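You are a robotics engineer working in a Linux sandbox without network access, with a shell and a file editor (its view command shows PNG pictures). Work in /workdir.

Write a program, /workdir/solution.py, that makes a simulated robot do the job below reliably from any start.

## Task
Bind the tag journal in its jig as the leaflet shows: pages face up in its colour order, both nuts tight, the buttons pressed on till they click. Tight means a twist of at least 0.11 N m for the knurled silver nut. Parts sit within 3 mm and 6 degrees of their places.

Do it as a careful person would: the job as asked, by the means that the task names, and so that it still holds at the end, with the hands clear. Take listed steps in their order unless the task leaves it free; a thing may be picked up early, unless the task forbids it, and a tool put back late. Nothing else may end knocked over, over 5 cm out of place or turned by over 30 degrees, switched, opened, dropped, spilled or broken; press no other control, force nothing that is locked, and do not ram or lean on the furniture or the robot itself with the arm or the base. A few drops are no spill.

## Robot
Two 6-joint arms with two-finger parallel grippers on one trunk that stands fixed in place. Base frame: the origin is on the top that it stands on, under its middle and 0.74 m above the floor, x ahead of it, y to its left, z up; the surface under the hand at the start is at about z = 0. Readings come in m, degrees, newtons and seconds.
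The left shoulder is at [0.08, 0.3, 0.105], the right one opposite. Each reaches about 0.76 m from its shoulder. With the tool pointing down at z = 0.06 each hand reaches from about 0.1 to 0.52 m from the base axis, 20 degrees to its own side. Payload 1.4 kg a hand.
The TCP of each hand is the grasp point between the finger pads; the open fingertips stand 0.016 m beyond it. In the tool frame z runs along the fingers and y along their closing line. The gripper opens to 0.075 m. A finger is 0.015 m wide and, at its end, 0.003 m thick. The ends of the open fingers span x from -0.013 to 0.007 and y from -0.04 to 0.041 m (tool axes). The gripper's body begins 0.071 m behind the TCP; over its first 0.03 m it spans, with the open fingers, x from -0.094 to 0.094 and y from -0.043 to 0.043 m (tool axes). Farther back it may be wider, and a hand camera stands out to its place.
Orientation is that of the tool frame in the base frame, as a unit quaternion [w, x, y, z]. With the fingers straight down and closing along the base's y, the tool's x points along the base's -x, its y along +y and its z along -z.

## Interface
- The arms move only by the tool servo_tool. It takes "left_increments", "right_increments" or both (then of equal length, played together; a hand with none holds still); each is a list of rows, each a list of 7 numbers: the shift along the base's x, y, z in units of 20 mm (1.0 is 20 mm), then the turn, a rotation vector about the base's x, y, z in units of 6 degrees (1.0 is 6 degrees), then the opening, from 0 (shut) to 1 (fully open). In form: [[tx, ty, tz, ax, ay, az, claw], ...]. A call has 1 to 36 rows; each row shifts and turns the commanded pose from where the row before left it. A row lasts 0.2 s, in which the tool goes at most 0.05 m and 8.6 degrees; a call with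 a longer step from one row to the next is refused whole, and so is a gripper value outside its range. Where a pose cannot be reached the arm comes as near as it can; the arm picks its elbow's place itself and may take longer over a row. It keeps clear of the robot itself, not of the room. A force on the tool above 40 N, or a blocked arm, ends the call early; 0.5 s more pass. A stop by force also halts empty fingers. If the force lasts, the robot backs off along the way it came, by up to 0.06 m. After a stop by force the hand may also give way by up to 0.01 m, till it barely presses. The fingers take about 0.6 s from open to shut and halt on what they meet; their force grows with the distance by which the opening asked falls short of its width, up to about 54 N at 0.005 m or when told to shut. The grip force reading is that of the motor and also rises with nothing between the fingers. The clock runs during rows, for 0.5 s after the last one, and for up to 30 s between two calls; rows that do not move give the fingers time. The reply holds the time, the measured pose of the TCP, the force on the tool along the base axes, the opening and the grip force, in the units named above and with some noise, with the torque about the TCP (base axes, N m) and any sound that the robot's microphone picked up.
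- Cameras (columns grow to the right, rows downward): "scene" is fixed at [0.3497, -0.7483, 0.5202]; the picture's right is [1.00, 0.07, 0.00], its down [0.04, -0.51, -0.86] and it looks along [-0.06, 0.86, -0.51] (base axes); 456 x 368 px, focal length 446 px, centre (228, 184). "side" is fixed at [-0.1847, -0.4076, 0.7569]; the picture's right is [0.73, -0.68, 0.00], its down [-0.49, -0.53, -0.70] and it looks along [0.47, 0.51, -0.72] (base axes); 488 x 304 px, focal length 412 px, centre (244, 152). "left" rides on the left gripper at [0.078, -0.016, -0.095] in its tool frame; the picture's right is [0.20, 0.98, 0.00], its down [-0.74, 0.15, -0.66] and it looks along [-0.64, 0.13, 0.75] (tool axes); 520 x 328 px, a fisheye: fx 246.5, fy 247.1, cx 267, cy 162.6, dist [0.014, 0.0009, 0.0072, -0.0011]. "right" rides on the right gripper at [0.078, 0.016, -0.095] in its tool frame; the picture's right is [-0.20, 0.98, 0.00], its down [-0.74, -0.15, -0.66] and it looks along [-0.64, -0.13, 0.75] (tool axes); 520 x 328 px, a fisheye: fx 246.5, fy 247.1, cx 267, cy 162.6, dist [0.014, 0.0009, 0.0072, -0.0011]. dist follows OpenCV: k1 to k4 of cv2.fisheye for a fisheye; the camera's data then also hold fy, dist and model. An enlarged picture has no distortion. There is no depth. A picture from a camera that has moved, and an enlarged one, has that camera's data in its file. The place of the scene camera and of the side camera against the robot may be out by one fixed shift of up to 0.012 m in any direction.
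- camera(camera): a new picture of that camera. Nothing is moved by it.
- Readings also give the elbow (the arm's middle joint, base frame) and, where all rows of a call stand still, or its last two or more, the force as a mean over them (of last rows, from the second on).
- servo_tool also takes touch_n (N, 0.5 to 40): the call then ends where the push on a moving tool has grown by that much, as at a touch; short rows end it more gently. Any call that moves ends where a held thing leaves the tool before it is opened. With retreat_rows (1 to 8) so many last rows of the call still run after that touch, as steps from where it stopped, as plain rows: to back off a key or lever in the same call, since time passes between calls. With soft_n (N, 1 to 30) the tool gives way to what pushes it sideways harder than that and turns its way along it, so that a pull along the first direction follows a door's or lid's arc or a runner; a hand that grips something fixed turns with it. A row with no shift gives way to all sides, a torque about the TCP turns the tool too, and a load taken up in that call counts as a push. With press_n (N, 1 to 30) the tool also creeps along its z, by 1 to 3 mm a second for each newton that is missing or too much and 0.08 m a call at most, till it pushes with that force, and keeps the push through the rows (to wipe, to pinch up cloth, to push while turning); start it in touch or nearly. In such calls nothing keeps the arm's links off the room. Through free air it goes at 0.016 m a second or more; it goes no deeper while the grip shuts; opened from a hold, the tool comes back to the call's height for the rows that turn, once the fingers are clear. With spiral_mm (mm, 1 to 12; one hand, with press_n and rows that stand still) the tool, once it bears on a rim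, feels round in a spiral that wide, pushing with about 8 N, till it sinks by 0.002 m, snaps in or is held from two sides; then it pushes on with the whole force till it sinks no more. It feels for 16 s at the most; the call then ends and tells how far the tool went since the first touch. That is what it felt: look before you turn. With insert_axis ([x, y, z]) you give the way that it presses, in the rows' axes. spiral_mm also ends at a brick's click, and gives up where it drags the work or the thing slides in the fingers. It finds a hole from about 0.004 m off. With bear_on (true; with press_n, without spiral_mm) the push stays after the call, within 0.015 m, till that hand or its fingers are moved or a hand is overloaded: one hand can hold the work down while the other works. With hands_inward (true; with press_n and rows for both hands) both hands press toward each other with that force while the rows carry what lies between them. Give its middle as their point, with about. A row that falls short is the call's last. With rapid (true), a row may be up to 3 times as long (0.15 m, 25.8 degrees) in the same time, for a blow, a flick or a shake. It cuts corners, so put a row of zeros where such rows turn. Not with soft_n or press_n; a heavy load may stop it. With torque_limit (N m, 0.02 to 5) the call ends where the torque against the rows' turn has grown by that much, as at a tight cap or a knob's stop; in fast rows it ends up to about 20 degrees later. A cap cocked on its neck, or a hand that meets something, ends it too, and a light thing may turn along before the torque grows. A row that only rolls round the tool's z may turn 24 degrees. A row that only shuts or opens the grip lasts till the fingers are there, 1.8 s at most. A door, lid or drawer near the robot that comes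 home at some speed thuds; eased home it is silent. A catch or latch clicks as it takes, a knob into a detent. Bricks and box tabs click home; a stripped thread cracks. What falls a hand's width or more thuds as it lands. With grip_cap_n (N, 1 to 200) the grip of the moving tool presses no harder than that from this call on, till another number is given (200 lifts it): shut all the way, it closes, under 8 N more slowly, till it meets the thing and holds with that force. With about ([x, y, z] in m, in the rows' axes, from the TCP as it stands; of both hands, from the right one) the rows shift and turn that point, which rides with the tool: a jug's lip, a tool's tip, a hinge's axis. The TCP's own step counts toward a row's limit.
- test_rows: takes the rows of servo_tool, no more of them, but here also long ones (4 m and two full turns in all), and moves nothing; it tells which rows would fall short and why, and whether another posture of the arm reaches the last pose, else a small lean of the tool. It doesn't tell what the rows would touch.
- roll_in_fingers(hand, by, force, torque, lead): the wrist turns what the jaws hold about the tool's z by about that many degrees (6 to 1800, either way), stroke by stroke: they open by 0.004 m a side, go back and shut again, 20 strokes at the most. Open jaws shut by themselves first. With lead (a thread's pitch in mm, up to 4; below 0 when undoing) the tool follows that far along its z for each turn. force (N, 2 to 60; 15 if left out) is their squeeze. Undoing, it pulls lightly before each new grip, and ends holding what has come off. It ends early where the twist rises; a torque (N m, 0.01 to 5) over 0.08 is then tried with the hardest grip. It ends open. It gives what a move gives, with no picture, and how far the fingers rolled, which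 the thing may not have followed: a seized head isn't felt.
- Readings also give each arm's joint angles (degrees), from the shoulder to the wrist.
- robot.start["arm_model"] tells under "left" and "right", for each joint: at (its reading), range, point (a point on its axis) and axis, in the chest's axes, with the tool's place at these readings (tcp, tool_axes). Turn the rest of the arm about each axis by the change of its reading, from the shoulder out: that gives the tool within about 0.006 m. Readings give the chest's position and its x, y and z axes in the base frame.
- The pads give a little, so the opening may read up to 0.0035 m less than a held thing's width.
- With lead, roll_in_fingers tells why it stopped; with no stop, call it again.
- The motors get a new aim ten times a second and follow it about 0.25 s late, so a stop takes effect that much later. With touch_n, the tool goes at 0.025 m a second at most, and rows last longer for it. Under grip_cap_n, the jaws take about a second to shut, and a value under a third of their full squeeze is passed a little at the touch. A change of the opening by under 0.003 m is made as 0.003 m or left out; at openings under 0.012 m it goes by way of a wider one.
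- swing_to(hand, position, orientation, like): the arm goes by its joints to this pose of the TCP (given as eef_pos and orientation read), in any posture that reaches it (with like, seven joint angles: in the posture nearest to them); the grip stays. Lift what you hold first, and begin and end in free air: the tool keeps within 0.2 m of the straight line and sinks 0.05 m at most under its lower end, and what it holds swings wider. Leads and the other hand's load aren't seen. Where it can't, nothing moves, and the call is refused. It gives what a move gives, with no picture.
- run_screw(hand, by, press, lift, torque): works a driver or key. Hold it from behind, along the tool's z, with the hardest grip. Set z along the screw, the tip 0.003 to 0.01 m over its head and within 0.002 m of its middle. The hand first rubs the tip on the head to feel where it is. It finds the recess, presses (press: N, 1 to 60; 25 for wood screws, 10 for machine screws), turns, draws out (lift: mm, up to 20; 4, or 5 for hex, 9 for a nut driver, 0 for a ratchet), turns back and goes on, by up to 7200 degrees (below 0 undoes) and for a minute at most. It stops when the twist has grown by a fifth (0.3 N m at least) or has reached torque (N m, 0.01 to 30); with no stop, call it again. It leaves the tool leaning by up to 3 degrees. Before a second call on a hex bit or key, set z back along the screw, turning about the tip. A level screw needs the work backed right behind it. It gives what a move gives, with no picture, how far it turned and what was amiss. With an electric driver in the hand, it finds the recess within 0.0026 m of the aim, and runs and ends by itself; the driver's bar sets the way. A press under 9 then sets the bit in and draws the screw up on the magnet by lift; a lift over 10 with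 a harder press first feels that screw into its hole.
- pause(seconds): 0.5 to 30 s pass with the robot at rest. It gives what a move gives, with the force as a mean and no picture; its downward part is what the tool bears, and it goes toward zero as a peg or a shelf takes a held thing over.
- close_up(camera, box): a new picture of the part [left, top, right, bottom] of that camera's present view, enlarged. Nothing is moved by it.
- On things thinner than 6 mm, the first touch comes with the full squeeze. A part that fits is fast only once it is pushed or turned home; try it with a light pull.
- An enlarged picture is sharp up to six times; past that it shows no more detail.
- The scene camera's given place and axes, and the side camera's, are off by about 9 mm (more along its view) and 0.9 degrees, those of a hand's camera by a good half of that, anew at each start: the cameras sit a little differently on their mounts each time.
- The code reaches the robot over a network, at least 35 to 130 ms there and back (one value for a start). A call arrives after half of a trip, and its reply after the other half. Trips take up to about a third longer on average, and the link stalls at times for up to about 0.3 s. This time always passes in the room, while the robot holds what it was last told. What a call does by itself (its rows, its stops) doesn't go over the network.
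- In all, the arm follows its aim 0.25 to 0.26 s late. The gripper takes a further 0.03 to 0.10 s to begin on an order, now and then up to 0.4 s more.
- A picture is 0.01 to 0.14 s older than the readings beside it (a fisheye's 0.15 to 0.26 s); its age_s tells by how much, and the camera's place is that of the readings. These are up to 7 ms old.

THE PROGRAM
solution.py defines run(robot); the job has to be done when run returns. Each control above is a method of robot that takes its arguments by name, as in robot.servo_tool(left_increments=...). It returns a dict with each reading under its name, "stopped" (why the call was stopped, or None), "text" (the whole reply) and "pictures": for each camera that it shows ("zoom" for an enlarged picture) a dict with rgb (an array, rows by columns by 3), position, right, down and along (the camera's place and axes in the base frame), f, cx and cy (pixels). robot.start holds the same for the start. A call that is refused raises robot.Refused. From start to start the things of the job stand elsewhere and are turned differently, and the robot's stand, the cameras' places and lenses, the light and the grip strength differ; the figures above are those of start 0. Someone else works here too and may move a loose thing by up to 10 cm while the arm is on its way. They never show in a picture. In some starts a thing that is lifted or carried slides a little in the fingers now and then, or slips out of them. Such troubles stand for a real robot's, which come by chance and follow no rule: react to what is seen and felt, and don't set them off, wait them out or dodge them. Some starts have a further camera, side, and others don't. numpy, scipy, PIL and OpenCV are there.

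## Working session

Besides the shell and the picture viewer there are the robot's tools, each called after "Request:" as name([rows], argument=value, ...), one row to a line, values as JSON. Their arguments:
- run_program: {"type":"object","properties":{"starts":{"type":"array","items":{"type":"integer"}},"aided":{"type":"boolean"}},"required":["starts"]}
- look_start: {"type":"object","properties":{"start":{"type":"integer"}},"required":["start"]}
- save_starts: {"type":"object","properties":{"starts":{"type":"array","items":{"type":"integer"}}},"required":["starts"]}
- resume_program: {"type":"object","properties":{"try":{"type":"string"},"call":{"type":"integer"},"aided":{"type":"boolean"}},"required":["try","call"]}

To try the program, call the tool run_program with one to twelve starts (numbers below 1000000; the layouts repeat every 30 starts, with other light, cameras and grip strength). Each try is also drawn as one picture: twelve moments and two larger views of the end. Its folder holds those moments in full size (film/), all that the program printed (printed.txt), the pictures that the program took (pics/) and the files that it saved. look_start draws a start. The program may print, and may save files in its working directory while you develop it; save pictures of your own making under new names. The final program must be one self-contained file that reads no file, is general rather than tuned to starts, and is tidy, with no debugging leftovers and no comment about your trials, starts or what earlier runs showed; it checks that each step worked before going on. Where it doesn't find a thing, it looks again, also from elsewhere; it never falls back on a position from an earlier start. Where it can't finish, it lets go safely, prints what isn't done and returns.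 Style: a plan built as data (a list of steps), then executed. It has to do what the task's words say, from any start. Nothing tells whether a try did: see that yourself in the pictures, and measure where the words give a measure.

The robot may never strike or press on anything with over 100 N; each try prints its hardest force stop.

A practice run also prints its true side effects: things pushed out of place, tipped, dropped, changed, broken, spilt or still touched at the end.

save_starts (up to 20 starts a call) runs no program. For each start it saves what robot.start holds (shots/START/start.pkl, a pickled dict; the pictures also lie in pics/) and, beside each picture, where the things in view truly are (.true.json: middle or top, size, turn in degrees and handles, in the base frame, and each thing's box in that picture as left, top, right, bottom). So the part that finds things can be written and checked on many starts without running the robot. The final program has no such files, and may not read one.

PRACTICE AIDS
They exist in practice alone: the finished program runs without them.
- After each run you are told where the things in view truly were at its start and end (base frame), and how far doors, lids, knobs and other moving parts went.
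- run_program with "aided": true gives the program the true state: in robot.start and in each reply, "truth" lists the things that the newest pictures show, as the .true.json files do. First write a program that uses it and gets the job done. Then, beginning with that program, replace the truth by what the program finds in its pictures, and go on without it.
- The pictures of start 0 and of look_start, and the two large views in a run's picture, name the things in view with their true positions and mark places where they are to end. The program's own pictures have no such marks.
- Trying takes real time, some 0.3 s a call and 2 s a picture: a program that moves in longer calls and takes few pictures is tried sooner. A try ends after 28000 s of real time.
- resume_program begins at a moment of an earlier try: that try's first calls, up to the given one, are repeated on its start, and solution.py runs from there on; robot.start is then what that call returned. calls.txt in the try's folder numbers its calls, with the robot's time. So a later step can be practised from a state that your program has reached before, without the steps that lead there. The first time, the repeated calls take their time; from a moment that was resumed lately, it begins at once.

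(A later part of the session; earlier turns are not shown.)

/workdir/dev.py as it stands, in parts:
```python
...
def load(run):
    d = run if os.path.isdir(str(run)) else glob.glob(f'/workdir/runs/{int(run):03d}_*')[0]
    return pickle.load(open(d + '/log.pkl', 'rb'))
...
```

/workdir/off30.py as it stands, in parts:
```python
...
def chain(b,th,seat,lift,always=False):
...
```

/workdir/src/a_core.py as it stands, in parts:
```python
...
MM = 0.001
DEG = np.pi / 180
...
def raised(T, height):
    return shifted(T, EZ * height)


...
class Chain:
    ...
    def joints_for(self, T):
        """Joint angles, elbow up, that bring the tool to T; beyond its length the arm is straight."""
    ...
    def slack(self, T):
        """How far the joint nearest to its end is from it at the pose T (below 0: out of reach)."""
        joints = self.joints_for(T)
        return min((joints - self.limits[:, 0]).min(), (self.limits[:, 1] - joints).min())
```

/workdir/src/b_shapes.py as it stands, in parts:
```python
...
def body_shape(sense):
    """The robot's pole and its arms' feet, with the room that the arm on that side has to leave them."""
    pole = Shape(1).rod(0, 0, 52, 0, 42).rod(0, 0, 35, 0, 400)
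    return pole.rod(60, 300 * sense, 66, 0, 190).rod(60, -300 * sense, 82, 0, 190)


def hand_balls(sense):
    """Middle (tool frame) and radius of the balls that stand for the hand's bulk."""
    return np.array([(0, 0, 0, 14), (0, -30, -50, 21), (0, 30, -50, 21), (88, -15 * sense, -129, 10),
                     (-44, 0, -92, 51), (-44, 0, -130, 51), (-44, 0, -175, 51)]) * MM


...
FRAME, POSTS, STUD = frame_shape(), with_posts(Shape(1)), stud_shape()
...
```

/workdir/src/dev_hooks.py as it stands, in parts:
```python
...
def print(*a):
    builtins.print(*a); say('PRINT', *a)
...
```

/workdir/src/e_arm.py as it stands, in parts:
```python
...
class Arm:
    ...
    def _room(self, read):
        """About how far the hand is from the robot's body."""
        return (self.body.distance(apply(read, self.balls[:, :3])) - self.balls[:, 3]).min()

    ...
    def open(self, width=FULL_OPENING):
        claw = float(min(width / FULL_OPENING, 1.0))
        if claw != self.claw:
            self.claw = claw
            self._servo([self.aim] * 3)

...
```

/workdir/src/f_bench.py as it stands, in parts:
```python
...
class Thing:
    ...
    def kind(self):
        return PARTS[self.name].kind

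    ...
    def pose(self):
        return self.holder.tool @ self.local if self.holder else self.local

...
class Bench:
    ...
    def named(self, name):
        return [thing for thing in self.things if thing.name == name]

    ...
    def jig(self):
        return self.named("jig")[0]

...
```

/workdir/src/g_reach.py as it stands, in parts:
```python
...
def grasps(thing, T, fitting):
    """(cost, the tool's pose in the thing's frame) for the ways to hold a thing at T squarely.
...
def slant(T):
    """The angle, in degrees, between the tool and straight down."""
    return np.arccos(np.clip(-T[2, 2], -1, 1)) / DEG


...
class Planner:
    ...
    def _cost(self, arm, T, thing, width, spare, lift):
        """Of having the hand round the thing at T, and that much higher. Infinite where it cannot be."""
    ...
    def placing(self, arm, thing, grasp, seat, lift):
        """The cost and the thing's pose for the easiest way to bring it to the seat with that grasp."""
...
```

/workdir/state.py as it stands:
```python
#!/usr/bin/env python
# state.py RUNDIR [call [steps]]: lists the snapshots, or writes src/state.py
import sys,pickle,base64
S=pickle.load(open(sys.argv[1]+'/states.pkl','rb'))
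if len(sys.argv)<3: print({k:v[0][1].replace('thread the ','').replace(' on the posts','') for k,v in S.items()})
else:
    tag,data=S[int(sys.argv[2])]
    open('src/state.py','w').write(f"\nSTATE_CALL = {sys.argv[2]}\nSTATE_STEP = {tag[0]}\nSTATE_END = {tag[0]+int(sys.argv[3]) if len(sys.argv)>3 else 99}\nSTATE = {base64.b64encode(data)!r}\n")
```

```bash
cd /workdir && cat src/e_arm.py; ./tr.py 031:171 | head -60
```

```text
# ---------------------------------------------------------------- one arm

FULL_OPENING, HARDEST_GRIP = 75 * MM, 200
FINGERTIPS, PAD = np.array([(-4.8, 0, 16), (7, 0, 16)]) * MM, np.array([1, 0, 13.5]) * MM
CLEAR_HEIGHT = 82 * MM                          # of the lowest point of a hand and its load, on the way
ROW_UNITS = np.array([20 * MM] * 3 + [6 * DEG] * 3)
WRIST_FRICTION = 0.06                           # N m
FAST, SLOW, CREEP = 28 * MM, 6 * MM, 1 * MM     # way per row


def line(a, b, spacing, turning=8.4 * DEG):
    """Evenly spaced poses after a, up to b."""
    step = between(a, b)
    count = int(np.ceil(max(np.linalg.norm(step[:3]) / spacing, np.linalg.norm(step[3:]) / turning, 1)))
    return [nudged(a, step * k / count) for k in range(1, count + 1)]


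class Arm:
    """One arm with its gripper and camera. Goals are true poses of the tool."""

    def __init__(self, robot, side, belief):
        self.robot, self.side, self.sense = robot, side, 1 if side == "left" else -1
        self.chain = Chain(robot.start["arm_model"][side], np.array(robot.start["chest position"]))
        self.body, self.balls = body_shape(self.sense), hand_balls(self.sense)
        self.lens = Picture(robot.start["pictures"][side])
        self.reply, self.clicks = robot.start, 0
        self.claw, self.span, self.held = 1.0, 0.0, None
        self.aim, self.drift = self._reported(), np.zeros(6)
        self.geometry = Geometry(self.chain, belief, self.aim, self.lens.read)

    # -------- sensing

    def reading(self, name):
        return self.reply[f"{self.side}_{name}"]

    def _reported(self):
        return pose(self.reading("eef_pos"), Rotation.from_quat(np.roll(self.reading("orientation"), -1)).as_matrix())

    @property
    def tool(self):
        return self.geometry.tool

    @property
    def thrust(self):
        """The upward force on the tool."""
        return self.reply.get(f"{self.side}_mean force", self.reading("force"))[2]

    @property
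    def twist(self):
        """The torque against a clockwise turn of the tool."""
        return self.reading("moment")[2] - WRIST_FRICTION

    def grips(self, thing):
        """Whether the fingers have closed squarely on the thing."""
        return -4.5 * MM < self.span - thing.kind.width < 3 * MM

    @property
    def lost_hold(self):
        return self.held and (self.reading("opening") < 0.55 * self.span or "left the tool" in self.reply["text"])

    def _ask(self, control, **arguments):
        try:
            reply = control(**arguments)
        except self.robot.Refused as refusal:
            raise Trouble(f"the robot refused: {refusal}") from refusal
        self.clicks += any(sound in str(reply.get("heard")) for sound in ("snap", "click"))
        return reply

    def picture(self, box=None):
        """A new picture from the hand's camera, or of a box in its view."""
        if box:
            picture = Picture(self._ask(self.robot.close_up, camera=self.side, box=box)["pictures"]["zoom"])
        else:
            picture = Picture(self._ask(self.robot.camera, camera=self.side)["pictures"][self.side])
        self.geometry.follow(picture.read @ inverse(self.geometry.drawn_mount))
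        self.drift = between(self._reported(), self.geometry.read)
        return picture

    # -------- reach

    def _room(self, read):
        """About how far the hand is from the robot's body."""
        return (self.body.distance(apply(read, self.balls[:, :3])) - self.balls[:, 3]).min()

    def _leeway(self, read):
        """How far the arm is from its joints' ends and from the robot's body; a millimetre counts as a degree."""
        return min(self.chain.slack(read), (self._room(read) / MM + 6) * DEG)

    def clears_body(self, goal):
        """Whether the robot lets the hand go to the goal and a little beyond; it is asked where that is in doubt."""
        if self._room(goal) > 40 * MM:
            return True
        way = self._way(raised(goal, 50 * MM))
        end = self.geometry.reading_for(goal)
        round_it = [shifted(end, axis * 6 * MM) for axis in (EZ, EX, EY, -EX, -EY, -EZ)]
        rows = self._rows(way[::-1][::1 + len(way) // 8][::-1] + round_it)
        return "robot's body" not in self._ask(self.robot.test_rows, **rows)["text"]

    def slack(self, goal):
        rough = self._leeway(goal)
        return self._leeway(self.geometry.reading_for(goal, rounds=1)) if -10 * DEG < rough < 40 * DEG else rough

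    def easy_heading(self, place):
        """The heading with which the hand's roll is in the middle of its range at that place."""
        x, y, _ = self.chain.points[0] - place
        return np.arctan2(y, x)

    def _eased(self, read):
        """The pose, rolled and leant as little as is needed to keep within the arm's leeway."""
        read = self.chain.unrolled(read, 2.5 * DEG)
        axis = unit(np.cross(EZ, read[:3, 3] - self.chain.points[0]))
        leant = (nudged(read, np.r_[0, 0, 0, axis * angle * DEG]) for angle in sorted(range(-50, 51, 2), key=abs))
        return next((T for T in leant if self._leeway(T) > 2 * DEG), read)

    def lowest(self, T):
        """The height of the lowest point of the fingers and of what they hold, with the tool at T."""
        load = [apply(self.held.local, self.held.shape.corners)] if self.held else []
        return apply(T, np.vstack([FINGERTIPS] + load))[:, 2].min()

    def above(self, T, height):
        return raised(T, max(0.0, height - self.lowest(T)))

    # -------- moving

    def _rows(self, path):
        steps = (between(a, b) / ROW_UNITS for a, b in zip([self.aim] + path, path))
        return {f"{self.side}_increments": [step.tolist() + [self.claw] for step in steps]}

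    def _servo(self, path, **options):
        """Commands these poses, one a row. Tells whether nothing ended that early."""
        for first in range(0, len(path), 36):
            part = path[first:first + 36]
            self.reply = self._ask(self.robot.servo_tool, **self._rows(part), **options)
            self.geometry.follow(nudged(self._reported(), self.drift))
            cut_short = bool(self.reply["stopped"]) or "out of reach" in self.reply["text"]
            self.aim = self.geometry.read if cut_short else part[-1]
            if self.lost_hold:
                raise Trouble(f"the {self.held.name} slipped out of the fingers")
            if cut_short:
                return False
        return True

    def follow(self, goals, speed=SLOW, **options):
        """Goes through the goals, whatever it touches, and comes to rest."""
        path = [self.aim]
        for goal in goals:
            path += line(path[-1], self.geometry.reading_for(goal), speed)
        return self._servo(path[1:] + path[-1:] * 2, **options)

    def _allow_for_lag(self):
        """Half of what the arm stays off its command in free air is made up for in the next move."""
        self.aim = nudged(self.aim, between(self.aim, self.geometry.read) / 2)

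    def glide(self, *goals, speed=SLOW):
        """Goes through the goals in free air."""
        self.follow(goals, speed)
        self._allow_for_lag()

    def push(self, over, step):
        """Goes or presses down by a short step, steering back over that pose."""
        way = 0.6 * between(self.tool, over)
        way[2] = -step
        path = line(self.aim, nudged(self.aim, way), CREEP)
        self._servo(path + path[-1:] * 2)

    def progress(self, stroke):
        """The number of the stroke's pose that is turned most nearly like the tool."""
        return int(np.argmin([np.linalg.norm(between(T, self.tool)[3:]) for T in stroke]))

    def wind(self, stroke, resistance):
        """Turns through a stroke and yields the twists felt: in one go while it runs free, else bit by bit."""
        here, free = 0, False
        while here < len(stroke) - 1:
            if free:
                finished = self.follow(stroke[here + 1:], torque_limit=resistance)
                here, free = len(stroke) if finished else max(here, self.progress(stroke)), False
            else:
                self.follow(stroke[here + 1:here + 4])
                here, free = here + 3, self.twist < 0.7 * resistance
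            yield self.twist

    def _way(self, goal):
        """The path up, across above everything, and down to the goal or the nearest lean that reaches it."""
        up, over = (self.geometry.reading_for(self.above(T, CLEAR_HEIGHT)) for T in (self.tool, goal))
        start, finish = (self.chain.joints_for(self._eased(T)) for T in (up, over))
        across = [self.above(self.chain.forward(joints)[0], min(self.lowest(up), self.lowest(over)))
                  for joints in np.linspace(start, finish, 2 + int(np.abs(finish - start).max() / (6 * DEG)))]
        end, path = self.geometry.reading_for(goal), [self.aim]
        for T in line(self.aim, up, FAST / 2) + across + [over] + line(over, end, FAST / 2) + [end] * 2:
            path += line(path[-1], self._eased(T), FAST)
        return path[1:]

    def travel(self, goal):
        for allowed in (6, 9, 14):
            if self._servo(self._way(goal)) and within(self.aim, self.geometry.read, allowed * MM, 0.7 * allowed * DEG):
                self._allow_for_lag()
                return
            self._servo([self.aim] * 3)
            self.aim = self.geometry.read
        raise Trouble(f"the {self.side} arm did not get where it was to go")

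    def open(self, width=FULL_OPENING):
        claw = float(min(width / FULL_OPENING, 1.0))
        if claw != self.claw:
            self.claw = claw
            self._servo([self.aim] * 3)

    def grip(self, force):
        self.claw = 0.0
        self._servo([self.aim] * 5, grip_cap_n=force)
        self.span = self.reading("opening")
== 031_start171 calls [89] cpu 93 survey [52] idNone 11 miss 0 rests 0 obsFalse 0 heard []
    [56] thread the black page on the posts: no arm can bring the black page from where it lies
    [89] Not done: thread the black page on the posts; thread the spacer on the posts; thread the pink page on the posts; thread the spacer on the posts; thread the cream pa
```

```bash
cd /workdir && ./tr.py 031:171 45..89 | cut -c1-260 | head -70; cat runs/031_start171/calls.txt | sed -n 50,62p | cut -c1-400; cat mock.py; cat src/a_core.py | sed -n 120,205p
```

```text
[45] servo r 12 tool [270.3 8.0 121.4] lag [0.3 -2.1 1.3] F [-3 -5 -2] Mz 0.06 op 75.0 0.1
[47] servo r 19 tool [170.0 -129.0 119.1] lag [0.0 0.8 -1.0] F [1 3 1] Mz 0.04 op 75.0 0.0
[49] identify None [108.6 -84.9 7.0] [0.61, 0.57, 0.49] 
[50] servo r 29 tool [299.9 -369.8 119.4] lag [0.0 0.3 -0.6] F [0 1 0] Mz -0.01 op 75.0 0.0
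[52] obs r cream button True q94 sh1.00 chi2 [0.3 1.0 -0.4 4.3 -0.4 0.8] at [364.8 -375.8 5.1] 
[52] identify cream button [347.0 -372.3 7.0] [0.96, 0.95, 0.94] 
[52] STATE 52 (1, 'find the parts')
[52] STEP thread the black page on the posts
[53] servo r 10 tool [269.2 -458.3 125.6] lag [-0.8 1.7 0.6] F [-2 0 -1] Mz 0.02 op 75.0 0.1
[54] TEST False 21 left hand would fall short: row 10 (row 10: the arm would meet the robot's body; short by 0.005 m and 0.0 degrees; another posture
[55] TEST False 19 left hand would fall short: row 10 (row 10: the arm would meet the robot's body; short by 0.006 m and 0.0 degrees; another posture
[56] TEST False 14 left hand would fall short: row 12 (row 12: the arm would meet the robot's body; short by 0.005 m and 0.0 degrees; another posture
[56] TROUBLE in way no arm can bring the black page from where it lies
[56] PRINT thread the black page on the posts: no arm can bring the black page from where it lies
[57] servo l 7 tool [270.7 456.0 125.0] lag [0.3 0.3 0.3] F [0 0 0] Mz -0.02 op 75.0 0.0
[58] servo r 7 tool [269.1 -458.1 125.6] lag [-0.1 0.2 -0.1] F [0 0 0] Mz -0.01 op 75.0 0.0
[59] servo l 21 tool [230.1 358.4 120.3] lag [-0.6 1.2 0.3] F [3 2 1] Mz -0.03 op 75.0 0.0
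[61] obs l black page True q90 sh0.95 chi0 [-0.0 -0.0 0.0 0.0 -0.0 0.0] at [192.5 397.5 17.1] L T[1,1,0] y-90 t0
[61] identify black page [192.5 397.5 16.3] [0.9, 0.9] T[1,1,0] y-90 t0
[61] TROUBLE in way no arm can bring the black page from where it lies
[61] PRINT thread the black page on the posts: no arm can bring the black page from where it lies
[62] servo l 7 tool [230.0 356.6 120.4] lag [-0.3 -1.0 0.3] F [2 2 1] Mz -0.06 op 75.0 0.0
[63] servo r 7 tool [269.1 -458.4 125.6] lag [0.0 0.1 0.0] F [0 0 0] Mz 0.02 op 75.0 0.0
[64] servo l 7 tool [229.4 355.9 120.0] lag [-0.6 -0.7 -0.4] F [2 2 1] Mz -0.04 op 75.0 0.0
[66] obs l black page True q90 sh0.96 chi0 [0.0 -0.0 0.0 0.0 0.0 -0.0] at [192.3 397.5 17.1] L T[1,1,0] y-90 t0
[66] identify black page [192.4 397.5 17.1] [0.9, 0.9] T[1,1,0] y-90 t0
[66] TROUBLE in way no arm can bring the black page from where it lies
[66] PRINT thread the black page on the posts: no arm can bring the black page from where it lies
[67] servo l 7 tool [229.3 356.0 120.0] lag [-0.1 -0.1 -0.1] F [2 2 1] Mz -0.04 op 75.0 0.0
[68] servo r 7 tool [269.2 -458.4 125.7] lag [0.0 0.0 0.0] F [0 0 0] Mz 0.0 op 75.0 0.1
[69] servo l 7 tool [229.3 355.9 120.1] lag [0.0 -0.1 -0.0] F [1 1 0] Mz -0.06 op 75.0 0.0
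[71] obs l black page True q89 sh0.96 chi0 [0.0 -0.0 0.0 0.0 0.0 -0.0] at [192.3 397.5 17.1] L T[1,1,0] y-90 t0
[71] identify black page [192.3 397.5 17.1] [0.89, 0.89] T[1,1,0] y-90 t0
[71] TROUBLE in way no arm can bring the black page from where it lies
[71] PRINT thread the black page on the posts: no arm can bring the black page from where it lies
[72] servo l 7 tool [229.2 355.9 120.0] lag [-0.1 0.0 -0.0] F [1 1 0] Mz -0.01 op 75.0 0.0
[73] servo r 7 tool [269.2 -458.4 125.7] lag [0.0 0.0 0.0] F [0 0 0] Mz 0.03 op 75.0 0.2
[74] servo l 7 tool [229.8 356.2 120.6] lag [0.6 0.3 0.6] F [-2 0 -2] Mz -0.05 op 75.0 0.1
[76] obs l black page True q90 sh0.95 chi0 [0.0 -0.0 0.0 0.0 -0.0 -0.0] at [192.2 397.6 17.1] L T[1,1,0] y-90 t0
[76] identify black page [192.2 397.6 16.5] [0.9, 0.9] T[1,1,0] y-90 t0
[76] TROUBLE in way no arm can bring the black page from where it lies
[76] PRINT thread the black page on the posts: no arm can bring the black page from where it lies
[77] servo l 7 tool [230.6 356.3 120.6] lag [0.6 0.1 -0.1] F [-3 -1 -2] Mz -0.05 op 75.0 0.1
[78] servo r 7 tool [269.2 -458.4 125.8] lag [0.0 0.0 0.0] F [0 0 0] Mz -0.01 op 75.0 0.0
[79] servo l 7 tool [230.8 356.4 120.7] lag [0.2 0.1 0.1] F [-2 -1 -1] Mz -0.01 op 75.0 0.0
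[81] obs l black page True q90 sh0.96 chi0 [-0.0 -0.0 0.0 -0.0 0.0 -0.0] at [192.0 397.5 17.0] L T[1,1,0] y-90 t0
[81] identify black page [192.0 397.5 17.1] [0.9, 0.9] T[1,1,0] y-90 t0
[81] TROUBLE in way no arm can bring the black page from where it lies
[81] PRINT thread the black page on the posts: no arm can bring the black page from where it lies
[82] servo l 7 tool [230.2 355.9 120.4] lag [0.0 -0.5 -0.0] F [2 1 1] Mz -0.04 op 75.0 0.1
[83] servo r 7 tool [269.2 -458.4 125.9] lag [0.0 0.0 0.1] F [0 0 0] Mz -0.02 op 75.0 0.0
[84] servo l 7 tool [229.3 355.8 120.5] lag [-0.9 -0.1 0.1] F [1 0 1] Mz -0.03 op 75.0 0.2
[86] obs l black page True q89 sh0.96 chi0 [0.0 -0.0 -0.0 0.0 -0.0 -0.0] at [192.1 397.6 17.1] L T[1,1,0] y-90 t0
[86] identify black page [192.1 397.5 17.3] [0.89, 0.89] T[1,1,0] y-90 t0
[86] TROUBLE in way no arm can bring the black page from where it lies
[86] PRINT thread the black page on the posts: no arm can bring the black page from where it lies
[86] STEP take the hands away
[87] servo l 7 tool [229.5 356.0 120.8] lag [0.0 0.2 0.3] F [-1 0 -2] Mz -0.01 op 75.0 0.1
[88] servo r 7 tool [269.2 -458.4 125.9] lag [0.0 0.0 0.0] F [0 0 0] Mz 0.0 op 75.0 0.0
[89] servo l 21 tool [270.6 459.3 125.7] lag [0.5 -0.8 0.8] F [0 -1 0] Mz 0.03 op 75.0 0.0
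[89] PRINT Not done: thread the black page on the posts; thread the spacer on the posts; thread the pink page on the posts; thread the spacer on the posts; thread the cream pa
[89] cpu 93
50 125.3 s servo_tool
51 125.4 s camera
52 125.6 s close_up
53 129.0 s servo_tool
54 129.3 s test_rows
55 129.7 s test_rows
56 130.3 s test_rows
57 133.5 s servo_tool
58 135.5 s servo_tool
59 140.3 s servo_tool
60 140.4 s camera
61 141.9 s close_up
62 145.3 s servo_tool
# mock.py RUNDIR TAG: runs tighten from a saved state against an ideal robot
import sys,pickle,zlib,base64,re,glob,os,numpy as np
d=os.path.abspath(sys.argv[1]); S=pickle.load(open(d+'/states.pkl','rb')); L=pickle.load(open(d+'/log.pkl','rb'))
call=[c for c,(t,_) in S.items() if t[1]=='set on the first nut'][0]
exec(''.join(open(f).read() for f in sorted(glob.glob('src/[a-h]_*.py'))+['src/dev_rec.py','src/dev_hooks.py']))
os.chdir('/tmp')
STATE,STATE_CALL=base64.b64encode(S[call][1]),call; STATE_STEP=S[call][0][0]; STATE_END=STATE_STEP+1
class M:
    class Refused(Exception): pass
    start=L[0][2]; turned=0; T={}
    def rep(s,**k):
        r=dict(L[call-1][2]); r['pictures']={}; r['stopped']=None; r['text']=''; r.pop('heard',None)
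        for side,T in s.T.items():
            r[side+'_eef_pos']=T[:3,3]; r[side+'_orientation']=np.roll(Rotation.from_matrix(T[:3,:3]).as_quat(),1)
            r[side+'_opening']=max(s.claw[side]*.075,.0155); r[side+'_moment']=[0,0,.3 if s.turned>2270 and not s.claw[side] else .07]
        return r
    def servo_tool(s,**k):
        for side in s.T:
            for row in k.get(side+'_increments',[]):
                assert np.linalg.norm(row[3:6])*6<8.6 and np.linalg.norm(row[:3])<2.5
                s.T[side]=nudged(s.T[side],np.array(row[:6])*ROW_UNITS); s.claw[side]=row[6]; s.turned-=row[5]*6*(row[6]==0)
                if 'torque_limit' in k and s.turned>2270: r=s.rep(); r['stopped']='torque'; return r
        return s.rep()
    def test_rows(s,**k): return s.rep()
    def close_up(s,camera,box):
        r=s.rep(); C=s.T[camera]@s.mount[camera]
        r['pictures']={'zoom':dict(rgb=np.zeros((300,300,3),np.uint8),f=900,cx=150,cy=150,position=C[:3,3],right=C[:3,0],down=C[:3,1],along=C[:3,2])}; return r
_r=restore
def restore():
    b=_r(); M.T={a.side:a.aim for a in b.bench.arms}; M.claw={a.side:a.claw for a in b.bench.arms}; M.mount={a.side:a.geometry.drawn_mount for a in b.bench.arms}; return b
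for k,p in M.start["pictures"].items(): p["rgb"]=cv2.imread(f"{d}/pics/000_{k}.png")
run(M())
        xy, z = points[..., :2], points[..., 2:]
        if self.dist is None:
            return xy / np.maximum(z, 1e-4) * self.focal + self.centre
        radius = np.maximum(np.linalg.norm(xy, axis=-1, keepdims=True), 1e-9)
        return xy / radius * self._bent(np.minimum(np.arctan2(radius, z), 1.9)) * self.focal + self.centre

    def rays(self, pixels):
        xy = (np.asarray(pixels, float) - self.centre) / self.focal
        if self.dist is None:
            return unit(np.concatenate([xy, np.ones_like(xy[..., :1])], -1))
        bent = np.maximum(np.linalg.norm(xy, axis=-1, keepdims=True), 1e-9)
        table = np.linspace(0, 1.9, 400)
        angle = np.interp(bent, self._bent(table), table)
        return np.concatenate([xy / bent * np.sin(angle), np.cos(angle)], -1)

    def shows(self, pixels, margin=2):
        inside = np.all((pixels >= margin) & (pixels <= self.size - 1 - margin), axis=-1)
        if self.dist is not None:
            inside &= np.linalg.norm((pixels - self.centre) / self.focal, axis=-1) < 1.05
        return inside


# ---------------------------------------------------------------- one arm's links

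class Chain:
    """Forward and inverse kinematics, from the robot's own arm model."""

    def __init__(self, model, chest):
        self.used = [i for i, axis in enumerate(model["axis"]) if np.any(axis)]
        self.at = np.array(model["at"])[self.used] * DEG
        self.limits = np.array(model["range"])[self.used] * DEG
        self.points = np.array(model["point"])[self.used] + chest
        self.axes = unit(np.array(model["axis"], float)[self.used])
        axes = Rotation.from_matrix(np.array(model["tool_axes"]).T).as_matrix()
        self.tool = pose(np.array(model["tcp"]) + chest, axes)
        self.limits[2, 0] = self.joints_for(shifted(self.tool, EX))[2] + 8 * DEG

    def forward(self, joints):
        """The tool's pose, its step (as in nudged) for each joint's turn, and the joints' loads."""
        T, axes, points = np.eye(4), np.zeros((6, 3)), np.zeros((6, 3))
        for i, (angle, axis, point) in enumerate(zip(joints - self.at, self.axes, self.points)):
            axes[i], points[i] = T[:3, :3] @ axis, apply(T, point)
            T = T @ swung(point, axis * angle)
        T = T @ self.tool
        weights = ((2, points[2], 12), (3, points[3], 9), (6, (points[5] + T[:3, 3]) / 2, 9))
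        loads = sum((np.cross(place - points, -EZ * newtons) * axes).sum(1) * (np.arange(6) < link)
                    for link, place, newtons in weights)
        return T, np.hstack([np.cross(axes, T[:3, 3] - points), axes]).T, loads

    def joints_for(self, T):
        """Joint angles, elbow up, that bring the tool to T; beyond its length the arm is straight."""
        base, shoulder, elbow, wrist, knuckle, spindle = self.points
        hub = spindle + self.axes[5] * ((knuckle - spindle) @ self.axes[5])
        move = T @ inverse(self.tool)
        side = self.axes[1]
        ahead = np.cross(side, EZ)

        def angle(axis, a, b):
            return np.arctan2(axis @ np.cross(a, b), a @ b - (a @ axis) * (b @ axis))

        q0 = angle(self.axes[0], ahead, apply(move, hub) - base)
        back = turn(-self.axes[0] * q0)
        goal, rotation = base + back @ (apply(move, hub) - base), back @ move[:3, :3]
        spin = rotation @ self.axes[5]
        pitch = angle(side, self.axes[5], spin)
        pitched = turn(side * pitch)
        q4 = angle(self.axes[4], self.axes[5], pitched.T @ spin)
        q5 = angle(self.axes[5], side, turn(-self.axes[4] * q4) @ pitched.T @ rotation @ side)
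        span = goal - pitched @ (hub - wrist) - shoulder
        upper, fore = elbow - shoulder, wrist - elbow
        a, b = np.linalg.norm(upper), np.linalg.norm(fore)
        cosine = (span @ span - a * a - b * b) / (2 * a * b)
        q2 = np.arccos(np.clip(cosine, -1, 1)) - angle(side, upper, fore)
        q1 = angle(side, upper + turn(side * q2) @ fore, span)
        return self.at + np.array([q0, q1, q2, pitch - q1 - q2, q4, q5])

    def unrolled(self, T, margin):
        """T, turned about the last joint till that is at least the margin from its ends."""
        roll, (low, high) = self.joints_for(T)[5], self.limits[5]
        excess = roll - np.clip(roll, low + margin, high - margin)
        return T @ pose(rotation=turn(-excess * self.axes[5] @ self.tool[:3, :3]))

    def slack(self, T):
        """How far the joint nearest to its end is from it at the pose T (below 0: out of reach)."""
        joints = self.joints_for(T)
        return min((joints - self.limits[:, 0]).min(), (self.limits[:, 1] - joints).min())
```

```bash
cd /workdir && cat src/dev_hooks.py; cat src/dev_rec.py; cat src/state.py | cut -c1-200; grep -n "body_shape\|def hand_balls" -A14 src/b_shapes.py | head -70; python - <<'E'
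import pickle
L=pickle.load(open('runs/031_start171/log.pkl','rb'))
for i in (53,54,55):
    print(L[i][0], L[i][2]['text'][:700]); print()
E
```

```text
# dev only: tracing by wrapping
import traceback, builtins
np.set_printoptions(suppress=True, linewidth=200, precision=1, floatmode='fixed')
DEV = dict(rec=None, fits=[], lines=[], last=None, sur=[])
def say(*a):
    DEV['lines'].append(f"[{len(DEV['rec'].log)-1}] " + ' '.join(map(str, a)))
def print(*a):
    builtins.print(*a); say('PRINT', *a)
def mmdeg(s): return np.asarray(s) / np.repeat([MM, DEG], 3)
def wrap(cls, name, after=None, before=None):
    if not hasattr(cls, name): return
    f = getattr(cls, name)
    def g(self, *a, **k):
        pre = before(self, *a, **k) if before else None
        try: r = f(self, *a, **k)
        except Trouble as e:
            say('TROUBLE in', name, e); raise
        if after: after(self, r, pre, *a, **k)
        return r
    setattr(cls, name, g)
def _fit(v, s, pre, shape, start, cov):
    DEV['fits'].append(s)
    if s is not None and (v.picture.dist is None or s.quality > .7):
        sm, _ = v._visible(shape, s.pose)
        DEV['rec'].note(px=v.project(apply(s.pose, sm[:, :3])).astype(np.float16), sure=sm[:, 7] > 0, q=s.quality)
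wrap(View, 'fit', _fit)
def _sur(b, r, pre, slopes, res, noise):
    if len(res) == 6: DEV['sur'].append(round(r))
wrap(Belief, 'surprise', _sur)
TRUE = {'spacer': 'spacer', 'nut': 'nut', 'red cover': 'red front', 'brass bar': 'brass'}
def true_of(thing, reply=None):
    r = reply or DEV['rec'].log[-1][2]; key = TRUE.get(thing.name, thing.name.replace(' page', ' tag'))
    c = [t for t in r.get('truth', []) if key in t['name']]
    if not c: return ''
    t = min(c, key=lambda t: np.linalg.norm(t['centre'] - thing.middle))
    return f"T{np.round((t['centre'] - thing.middle) / MM).astype(int).tolist()} y{t['yaw']:.0f} t{t['tilt']:.0f}".replace(', ', ',')
def _pre(b, arm, picture, thing, *a, **k):
    DEV['fits'], DEV['sur'] = [], []; return thing.pose
def _obs(b, r, pre, arm, picture, thing, *a, **k):
    F = [s for s in DEV['fits'] if s]
    if r is not None or picture.dist is None:
        s = max(F, key=lambda s: s.quality) if F else None
        say('   obs' if picture.dist is None else '     wide', arm.side[0], thing.name, r, *(('q' + '/'.join(f'{s.quality*100:.0f}' for s in F), f'sh{s.share:.2f} chi' + '/'.join(map(str, DEV['sur'])), mmdeg(between(pre, s.pose)), 'at', thing.local[:3, 3] / MM, 'L' * int(thing.levelled), true_of(thing)) if s else ()))
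wrap(Bench, 'observe', _obs, _pre)
def _id(b, r, pre, arm, attempts):
    DEV['rec'].log[-1][2]['camera'] = arm.geometry.camera; DEV['rec'].log[-1][2]['guess'] = attempts[0][0][0][1]
    say('  identify', b.bench.things[-1].name if r else None, attempts[0][0][0][1][:3, 3] / MM, sorted([round(float(n['q']), 2) for n in DEV['rec'].log[-1][2].get('notes', [])])[::-1][:3], true_of(b.bench.things[-1]) if r else '')
wrap(Scout, '_identify', _id)
def _servo(a, r, pre, path, **k):
    extra = [l[:90] for l in a.reply['text'].split('\n') if not l.startswith(('left_', 'right_', 'chest', 'time_s', 'left joints allow', 'right joints allow', 'truth'))]
    say('   servo', a.side[0], len(path), *k.values(), 'tool', a.tool[:3, 3] / MM, 'lag', between(a.aim, a.geometry.read)[:3] / MM, 'F', np.round(a.reply.get(a.side + '_mean force', a.reading('force'))).astype(int), 'Mz', a.reading('moment')[2], 'op', round(a.reading('opening') / MM, 1), a.reading('finger_force'), *extra)
wrap(Arm, '_servo', _servo)
wrap(Planner, 'way', lambda p, r, pre, thing, *a: say(' WAY', thing.name, thing.middle / MM, thing.pose[:3, 2] * 57, r.arm.side, 'cost', round(r.cost), 'z', r.start[:3, 2] * 57, 'x', r.start[:2, 0], 'op', round(r.opening / MM), '' if r.rest is None else ('REST', r.rest[:3, 3] / MM)))
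wrap(Arm, 'clears_body', lambda a, r, pre, goal: DEV['rec'].log[-1][0] == 'test_rows' and say(' TEST', r, round(a._room(goal) / MM), DEV['rec'].log[-1][2]['text'][:130]))
wrap(Binder, '_sinks', lambda b, r, pre, arm, goal: say(' SINKS', arm.held.name, r, 'from', pre, 'to', between(goal, arm.tool)[:3] / MM), lambda b, arm, goal: between(goal, arm.tool)[:3] / MM)
wrap(Binder, '_confirm', lambda b, r, pre, arm, thing, pins, seat: say(' SEATED', thing.name, mmdeg(between(pins.pose @ seat, thing.pose))))
wrap(Binder, 'achieves', lambda b, r, pre, step: r and step in PLAN and snapshot(b, (1 + [id(s) for s in PLAN].index(id(step)), step.title)), lambda b, step: say('STEP', step.title))
_find = Scout.find
def _find2(self, name):
    try: return _find(self, name)
    except Trouble as e: raise RuntimeError(f'DEV ABORT {e}')
Scout.find = _find2
def dev_run(robot, body):
    rec = DEV['rec'] = Recorder(robot, jpeg=True); t0 = time.process_time()
    try: body(rec)
    except Exception: print(traceback.format_exc()[-700:])
    finally:
        say('cpu', round(time.process_time() - t0)); rec.dump(); open('trace.txt', 'w').write('\n'.join(DEV['lines']) + '\n')
import sys, types, io, base64, zlib
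def _module():
    sys.modules.setdefault(__name__, types.ModuleType(__name__)).__dict__.update(globals())
class _Pk(pickle.Pickler):
    def persistent_id(self, o): return 'robot' if isinstance(o, Recorder) else None
class _Un(pickle.Unpickler):
    def persistent_load(self, p): return DEV['rec']
    def find_class(self, m, n): return globals()[n] if isinstance(globals().get(n), type) and globals()[n].__module__ == __name__ else super().find_class(m, n)
def snapshot(b, tag=''):
    _module(); f = io.BytesIO()
    for arm in b.bench.arms: arm.reply = {k: v for k, v in arm.reply.items() if k != 'pictures'}; arm.lens.rgb = None
    _Pk(f).dump(b); n = len(DEV['rec'].log) - 1 + DEV.get('base', 0)
    DEV.setdefault('states', {})[n] = (tag, zlib.compress(f.getvalue())); pickle.dump(DEV['states'], open('states.pkl', 'wb'))
    say('STATE', n, tag)
def restore():
    DEV['base'] = STATE_CALL
    b = _Un(io.BytesIO(zlib.decompress(base64.b64decode(STATE)))).load()
    for t in b.bench.things:
        t.shape = FRAME if t.name == 'jig' else t.kind.shape; t.__dict__.setdefault('brassiness', 0)
    b.posts.shape, b.stud.shape = POSTS, STUD
    return b
_run = run
def _resume(robot):
    b = restore(); undone = list(itertools.dropwhile(b.achieves, PLAN[STATE_STEP:STATE_END]))
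    b.achieves(LAST_STEP); print('undone', [s.title for s in undone])
def run(robot): dev_run(robot, _resume if 'STATE' in globals() else _run)

import pickle, time
class Recorder:
    def __init__(self, robot, jpeg=False):
        self._r = robot; self.start = robot.start; self.Refused = robot.Refused
        self.jpeg = jpeg
        self.log = [('start', {}, self._pack(robot.start))]
    def _pack(self, r):
        out = {k: v for k, v in r.items() if k != 'pictures'}
        out['pictures'] = {}
        for k, p in r.get('pictures', {}).items():
            q = {a: b for a, b in p.items() if a != 'rgb'}
            im = np.ascontiguousarray(np.asarray(p['rgb'])[..., ::-1])
            q['png'] = (cv2.imencode('.jpg', im, [cv2.IMWRITE_JPEG_QUALITY, 96, cv2.IMWRITE_JPEG_SAMPLING_FACTOR, cv2.IMWRITE_JPEG_SAMPLING_FACTOR_444]) if self.jpeg else cv2.imencode('.png', im))[1].tobytes()
            out['pictures'][k] = q
        return out
    def __getattr__(self, name):
        f = getattr(self._r, name)
        def call(**kw):
            try:
                t0 = time.time(); r = f(**kw); r['wall'] = time.time() - t0
            except self.Refused as e:
                self.log.append((name, kw, {'refused': str(e), 'pictures': {}}))
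                raise
            self.log.append((name, kw, self._pack(r)))
            return r
        return call
    def note(self, **kw):
        self.log[-1][2].setdefault('notes', []).append(kw)
    def dump(self):
        pickle.dump(self.log, open('log.pkl', 'wb'))

STATE_CALL = 110
STATE_STEP = 2
STATE_END = 6
STATE = b'eJy0nPc71m/4/wklSbKisqJIVna4T3vvHbK37BEZWRkZmSmjFMmoJITiPkOKJjIjkjSUnayMb598Pn3/gvf1w33cx/E6b4fndR8e1/N6XuclkvzSZ5KtkUwl6xfoZeNjF+AKWcnbFd28HJ38sjKzjkZlhWfxJlPYO3k5uGa5kiRTKP599+/JdnsnDzcn5/
178:def body_shape(sense):
179-    """The robot's pole and its arms' feet, with the room that the arm on that side has to leave them."""
180-    pole = Shape(1).rod(0, 0, 52, 0, 42).rod(0, 0, 35, 0, 400)
181-    return pole.rod(60, 300 * sense, 66, 0, 190).rod(60, -300 * sense, 82, 0, 190)
182-
183-
184:def hand_balls(sense):
185-    """Middle (tool frame) and radius of the balls that stand for the hand's bulk."""
186-    return np.array([(0, 0, 0, 14), (0, -30, -50, 21), (0, 30, -50, 21), (88, -15 * sense, -129, 10),
187-                     (-44, 0, -92, 51), (-44, 0, -130, 51), (-44, 0, -175, 51)]) * MM
188-
189-
190-def patch(xs, ys, z):
191-    return np.array([(x, y, z) for x in np.linspace(*xs, 9) for y in np.linspace(*ys, 9)]) * MM
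192-
193-
194-def band(radius, z):
195-    return np.array([(x, y, z) for x, y in ring(0, 0, radius)]) * MM
196-
197-
198-class Kind:
servo_tool time_s: 129.0
left_eef_pos: [0.2751, 0.4564, 0.1253]
left_orientation: [0.005, 0.517, 0.856, -0.004]
left_force: [0.5, -0.3, -0.8]
left_mean force: [-0.2, -0.42, 0.1]
left_moment: [0.02, 0.03, 0.02]
left_opening: 0.075
left_finger_force: 0.0
left_joint angles: [-26.9, -1.9, 0.0, 106.3, 75.7, 89.2, -89.2]
left_elbow: [0.0702, 0.3051, 0.3691]
right_eef_pos: [0.2762, -0.4601, 0.1268]
right_orientation: [0.01, -0.507, 0.862, -0.01]
right_force: [-0.9, 0.9, 0.4]
right_mean force: [-2.05, 0.48, -0.71]
right_moment: [0.0, 0.0, 0.02]
right_opening: 0.075
right_finger_force: 0.1
right_joint angles: [-27.3, -2.6, 0.0, 106.8, 74.2, 89.7, -88.2]
right_elbow: [0.0669, -0.3042, 0.3689]
right joints allow 

test_rows left hand would fall short: row 10 (row 10: the arm would meet the robot's body; short by 0.005 m and 0.0 degrees; another posture of the arm reaches the last pose)

test_rows left hand would fall short: row 10 (row 10: the arm would meet the robot's body; short by 0.006 m and 0.0 degrees; another posture of the arm reaches the last pose)
```

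```bash
cd /workdir && cat off30.py; grep -l "TEST" runs/0*/trace.txt | wc -l; grep -h "TEST" runs/0*/trace.txt | awk '{print $3}' | sort | uniq -c; for f in runs/0*/trace.txt; do n=$(grep -c "TEST False" $f); [ $n -gt 0 ] && echo $f $n; done
```

```text
# offline: planner on the true layouts
from lib import *
import time, types
NAMES={'black tag page':'black page','pink tag page':'pink page','cream tag page':'cream page','teal tag page':'teal page','yellow tag page':'yellow page','purple tag page':'purple page','red front cover':'red cover','brown spacer strip':'spacer','brass binding bar':'brass bar','knurled silver nut':'nut','large cream button':'cream button','small teal button':'teal button'}
REL={'black page':[(0,0)],'teal page':[(.095,0)],'purple page':[(.19,0)],'yellow page':[(.095,-.15)],'cream page':[(.19,-.15)],'pink page':[(.095,-.49)],'red cover':[(.19,-.49)],'spacer':[(-.01,-.115-.056*k) for k in range(6)],'brass bar':[(-.01,-.475)]}
def world(s):
    b=Binder(types.SimpleNamespace(start=start_of(s))); B=b.bench; T=true_things(s)
    bl=np.array([t for t in T if t['name']=='black tag page'][0]['centre'])
    B.things.append(Thing('jig',FRAME,flat_pose(bl[0]+.105,bl[1]-.263,.013,np.pi/2)))
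    for n,ps in REL.items():
        for x,y in ps:
            k=PARTS[n].kind; th=Thing(n,k.shape,flat_pose(bl[0]+x,bl[1]+y+(.0535 if k.shape.symmetry==1 else 0),.017,np.pi/2)); th.levelled=True; B.things.append(th)
            B.stands.append((TAG_STANDS if k.shape.symmetry==1 else STRIP_STAND,th.pose))
    for t in T:
        n=NAMES[t['name']]; k=PARTS[n].kind
        if k.shape.symmetry==0: B.things.append(Thing(n,k.shape,pose(t['centre'],turn(EY*t['tilt']*DEG*np.sign(t['centre'][0]-.3)))@pose(-k.shape.middle)))
    return b
def chain(b,th,seat,lift,always=False):
    out=[]
    for k in range(4):
        r=b.planner._easiest(th,seat,lift)
        if not r.arm: out.append(f'!!{th.name}{(th.middle*1000).round()}'); break
        if always or r.cost>20 or r.rest is not None: out.append(f"{th.name[:8]}:{r.arm.side[0]}{r.cost:.0f}/{slant(r.start):.0f}/op{r.opening*1000:.0f}/room{r.arm._room(r.start)*1000:.0f}")
        if r.rest is None: break
        arm=r.arm; arm.span=np.ptp(th.corners@r.start[:3,1]); th.local=inverse(r.start)@th.pose; th.holder=arm; arm.held=th
        T=next((T for rest in [r.rest]+b.planner.rests(th) if (T:=b.planner.letting_go(arm,rest)) is not None),None)
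        g=th.local; th.holder=arm.held=None
        if T is None: out.append('!!nowhere'); break
        t=tilt(th.kind,T[:3,2]); out[-1]+=f'>({T[0,3]:.2f},{T[1,3]:.2f})s{slant(T@inverse(g)):.0f}t{t:.0f}'
        floor=r.rest[2,3]; th.local=T
        if t<55:
            th.local=nudged(T,np.r_[0,0,0,righting(T[:3,2])])
            if th.pose[2,2]<0: th.local=th.local@swung(th.shape.middle,EY*np.pi)
        th.local=raised(th.local,floor-th.corners[:,2].min())
    return out
if __name__=='__main__':
  for s in map(int,sys.argv[1:]):
    b=world(s); B=b.bench; jig=B.jig; out=[]; t0=time.time(); pile=0
    def do(th,seat,lift):
        out.extend(chain(b,th,seat,lift)); th.local=seat; th.fitted=True
    for n in LAYERS:
        th=min([t for t in B.named(n) if t.loose],key=lambda t:-t.pose[1,3]); do(th,raised(jig.pose,pile+.003),.06-pile); th.local=raised(jig.pose,pile); pile+=th.kind.height
    for th,y in zip(B.named('nut'),(.018,-.018)): do(th,jig.pose@pose((0,y,.044)),.02)
    for n in STUD_X:
        for th in B.named(n): do(th,jig.pose@pose((STUD_X[n]*MM,0,.037)),.02)
    print(s,f'{time.time()-t0:.0f}s',*out)
33
     13 False
     61 True
runs/028_start76/trace.txt 3
runs/029_start106/trace.txt 3
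runs/029_start107/trace.txt 1
runs/031_start166/trace.txt 3
runs/031_start171/trace.txt 3
```

```bash
cd /workdir && cat > rs.py <<'E'
# dev: from rs import *; b=load('runs/031_start171',52)
import sys,pickle,zlib,base64,re,glob,os,numpy as np
exec(''.join(open(f).read() for f in sorted(glob.glob('/workdir/src/[a-h]_*.py'))))
import io
class _Un(pickle.Unpickler):
    def persistent_load(self, p): return None
    def find_class(self, m, n): return globals()[n] if isinstance(globals().get(n), type) and globals()[n].__module__ == __name__ else super().find_class(m, n)
def load(d, call):
    S=pickle.load(open(d+'/states.pkl','rb'))
    b=_Un(io.BytesIO(zlib.decompress(S[call][1]))).load()
    for t in b.bench.things:
        t.shape = FRAME if t.name == 'jig' else t.kind.shape; t.__dict__.setdefault('brassiness', 0)
    b.posts.shape, b.stud.shape = POSTS, STUD
    for a in b.bench.arms: a.body, a.balls = body_shape(a.sense), hand_balls(a.sense)
    return b
def states(d):
    return {c:t for c,(t,_) in pickle.load(open(d+'/states.pkl','rb')).items()}
np.set_printoptions(suppress=True, linewidth=200, precision=1, floatmode='fixed')
E
cat > off50.py <<'E'
from rs import *
b=load('runs/031_start171',52); B=b.bench; P=b.planner
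th=B.named('black page')[0]; print(th.pose[:3,3]/MM, th.pose[:3,0], th.middle/MM, 'jig', B.jig.pose[:3,3]/MM, B.jig.pose[:3,0])
arm=B.arms[0]
seat=raised(B.jig.pose,3*MM)
for extra,g in grasps(th,th.pose,True):
    if extra>=8*12: continue
    T=th.pose@g
    print(extra, 'lean %.0f'%slant(g), T[:3,2]*57,'slack %.1f'%(arm.slack(T)/DEG), 'chain %.1f'%(arm.chain.slack(T)/DEG), 'room %.0f'%(arm._room(T)/MM), 'cost',[P._cost(arm,T,th,th.kind.width,s*MM,30*MM) for s in (18,8)], 'place',[P.placing(a,th,g,seat,60*MM)[0] for a in B.arms], arm.chain.joints_for(T)/DEG)
print(arm.chain.limits/DEG)
E
python off50.py
```

```text
[192.1 397.7  17.0] [ 0.0  1.0 -0.0] [191.9 344.2  19.6] jig [295.3  82.1  12.5] [0.0 1.0 0.0]
5 lean 20 [  0.0  19.5 -53.6] slack 22.8 chain 22.0 room 15 cost [np.float64(21.07035076388722), np.float64(21.07035076388722)] place [inf, inf] [  2.7 -27.1 153.0  55.1 110.0 -87.3]
0 lean 20 [ -0.1 -19.5 -53.6] slack 24.0 chain 24.8 room 71 cost [np.float64(24.18324345395542), np.float64(24.18324345395542)] place [inf, inf] [-56.6   5.3 128.5  63.2  79.3  31.6]
5 lean 15 [ -0.0  14.7 -55.1] slack 21.7 chain 23.2 room 15 cost [np.float64(16.652813236864553), np.float64(16.652813236864553)] place [inf, inf] [ -3.3 -28.8 151.8  56.1 105.0 -93.6]
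0 lean 15 [ -0.1 -14.8 -55.1] slack 26.4 chain 27.1 room 67 cost [np.float64(18.057454780866856), np.float64(18.057454780866856)] place [inf, inf] [-54.8   0.6 131.0  60.9  81.5  34.1]
5 lean 10 [ -0.0   9.9 -56.1] slack 15.6 chain 18.2 room 18 cost [np.float64(14.665403438414113), np.float64(14.665403438414113)] place [np.float64(21.686484533494223), inf] [ -9.5 -29.3 150.3  57.3  99.8 -99.8]
0 lean 10 [ -0.1  -9.9 -56.1] slack 28.6 chain 29.3 room 62 cost [np.float64(11.993271337570558), np.float64(11.993271337570558)] place [inf, inf] [-52.6  -4.1 133.4  58.7  84.0  36.8]
5 lean 5 [ -0.0   4.9 -56.8] slack 9.7 chain 12.0 room 21 cost [np.float64(12.919542932086276), np.float64(12.919542932086276)] place [np.float64(12.30783694125614), inf] [ -15.7  -28.7  148.7   58.7   94.8 -106.0]
0 lean 5 [ -0.1  -5.0 -56.8] slack 30.7 chain 31.3 room 58 cost [np.float64(6.0032430161015045), np.float64(6.0032430161015045)] place [inf, inf] [-50.0  -8.7 135.9  56.7  86.8  39.6]
5 lean 0 [ -0.1  -0.0 -57.0] slack 3.9 chain 6.1 room 24 cost [inf, inf] place [np.float64(3.976135893025337), inf] [ -21.7  -27.1  146.9   60.3   90.0 -111.9]
0 lean 0 [ -0.1  -0.0 -57.0] slack 32.6 chain 33.0 room 54 cost [np.float64(0.1503629598213069), np.float64(0.1503629598213069)] place [inf, inf] [-47.1 -13.2 138.2  55.0  90.0  42.7]
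5 lean 5 [ -0.1  -5.0 -56.8] slack -1.6 chain 0.3 room 29 cost [inf, inf] place [np.float64(6.891207031933932), inf] [ -27.4  -24.7  144.8   62.2   85.6 -117.7]
0 lean 5 [ -0.0   4.9 -56.8] slack 34.1 chain 34.4 room 51 cost [np.float64(4.97873063071762), np.float64(4.97873063071762)] place [inf, inf] [-43.8 -17.4 140.4  53.6  93.6  45.9]
5 lean 10 [ -0.1  -9.9 -56.1] slack -7.0 chain -5.2 room 34 cost [inf, inf] place [np.float64(9.973512606726926), inf] [ -32.6  -21.5  142.6   64.5   81.6 -123.2]
0 lean 10 [ -0.0   9.9 -56.1] slack 33.5 chain 32.5 room 48 cost [np.float64(9.97849767325017), np.float64(9.97849767325017)] place [inf, np.float64(15.288934193413786)] [-39.9 -21.4 142.5  52.4  97.7  49.4]
5 lean 15 [ -0.1 -14.8 -55.1] slack -10.4 chain -10.4 room 39 cost [inf, inf] place [np.float64(14.973088184862029), inf] [ -37.3  -17.8  140.2   66.9   78.2 -128.4]
0 lean 15 [ -0.0  14.7 -55.1] slack 31.5 chain 30.5 room 45 cost [np.float64(14.978419451159494), np.float64(14.978419451159494)] place [inf, np.float64(16.19813426887574)] [-35.6 -24.9 144.5  51.6 102.1  53.3]
5 lean 20 [ -0.1 -19.5 -53.6] slack -15.4 chain -15.4 room 45 cost [inf, inf] place [np.float64(19.992881131034338), inf] [ -41.4  -13.7  137.8   69.5   75.2 -133.4]
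0 lean 20 [  0.0  19.5 -53.6] slack 29.7 chain 28.7 room 36 cost [np.float64(19.978379780352565), np.float64(19.978379780352565)] place [inf, np.float64(20.04677794589301)] [-30.7 -27.9 146.3  51.1 107.1  57.5]
5 lean 25 [ -0.1 -24.1 -51.7] slack -20.1 chain -20.1 room 51 cost [inf, inf] place [np.float64(25.821786601994297), inf] [ -45.1   -9.3  135.3   72.3   72.7 -138.1]
0 lean 25 [  0.0  24.1 -51.7] slack 28.0 chain 27.0 room 27 cost [np.float64(24.978355499758305), np.float64(24.978355499758305)] place [inf, np.float64(25.875683444037055)] [-25.3 -30.2 148.0  51.0 112.4  62.2]
5 lean 30 [ -0.2 -28.5 -49.4] slack -24.5 chain -24.5 room 56 cost [inf, inf] place [np.float64(32.869163624799285), inf] [ -48.3   -4.6  132.8   75.2   70.7 -142.5]
0 lean 30 [  0.0  28.5 -49.4] slack 26.5 chain 25.6 room 22 cost [np.float64(29.97833889721504), np.float64(29.97833889721504)] place [inf, np.float64(32.923060481577274)] [-19.5 -31.6 149.4  51.3 118.1  67.5]
5 lean 35 [ -0.2 -32.7 -46.7] slack -28.7 chain -28.7 room 62 cost [inf, inf] place [np.float64(53.114274814374426), inf] [ -51.1    0.2  130.3   78.2   69.0 -146.7]
0 lean 35 [  0.1  32.7 -46.7] slack 25.2 chain 24.3 room 19 cost [np.float64(36.41206422710335), np.float64(36.41206422710335)] place [inf, np.float64(41.18890825881995)] [-13.4 -32.0 150.7  52.0 123.9  73.5]
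[[-148.0  173.0]
 [ -88.0  118.0]
 [  21.7  175.0]
 [ -88.0   88.0]
 [   2.0  178.0]
 [-118.0  118.0]]
```

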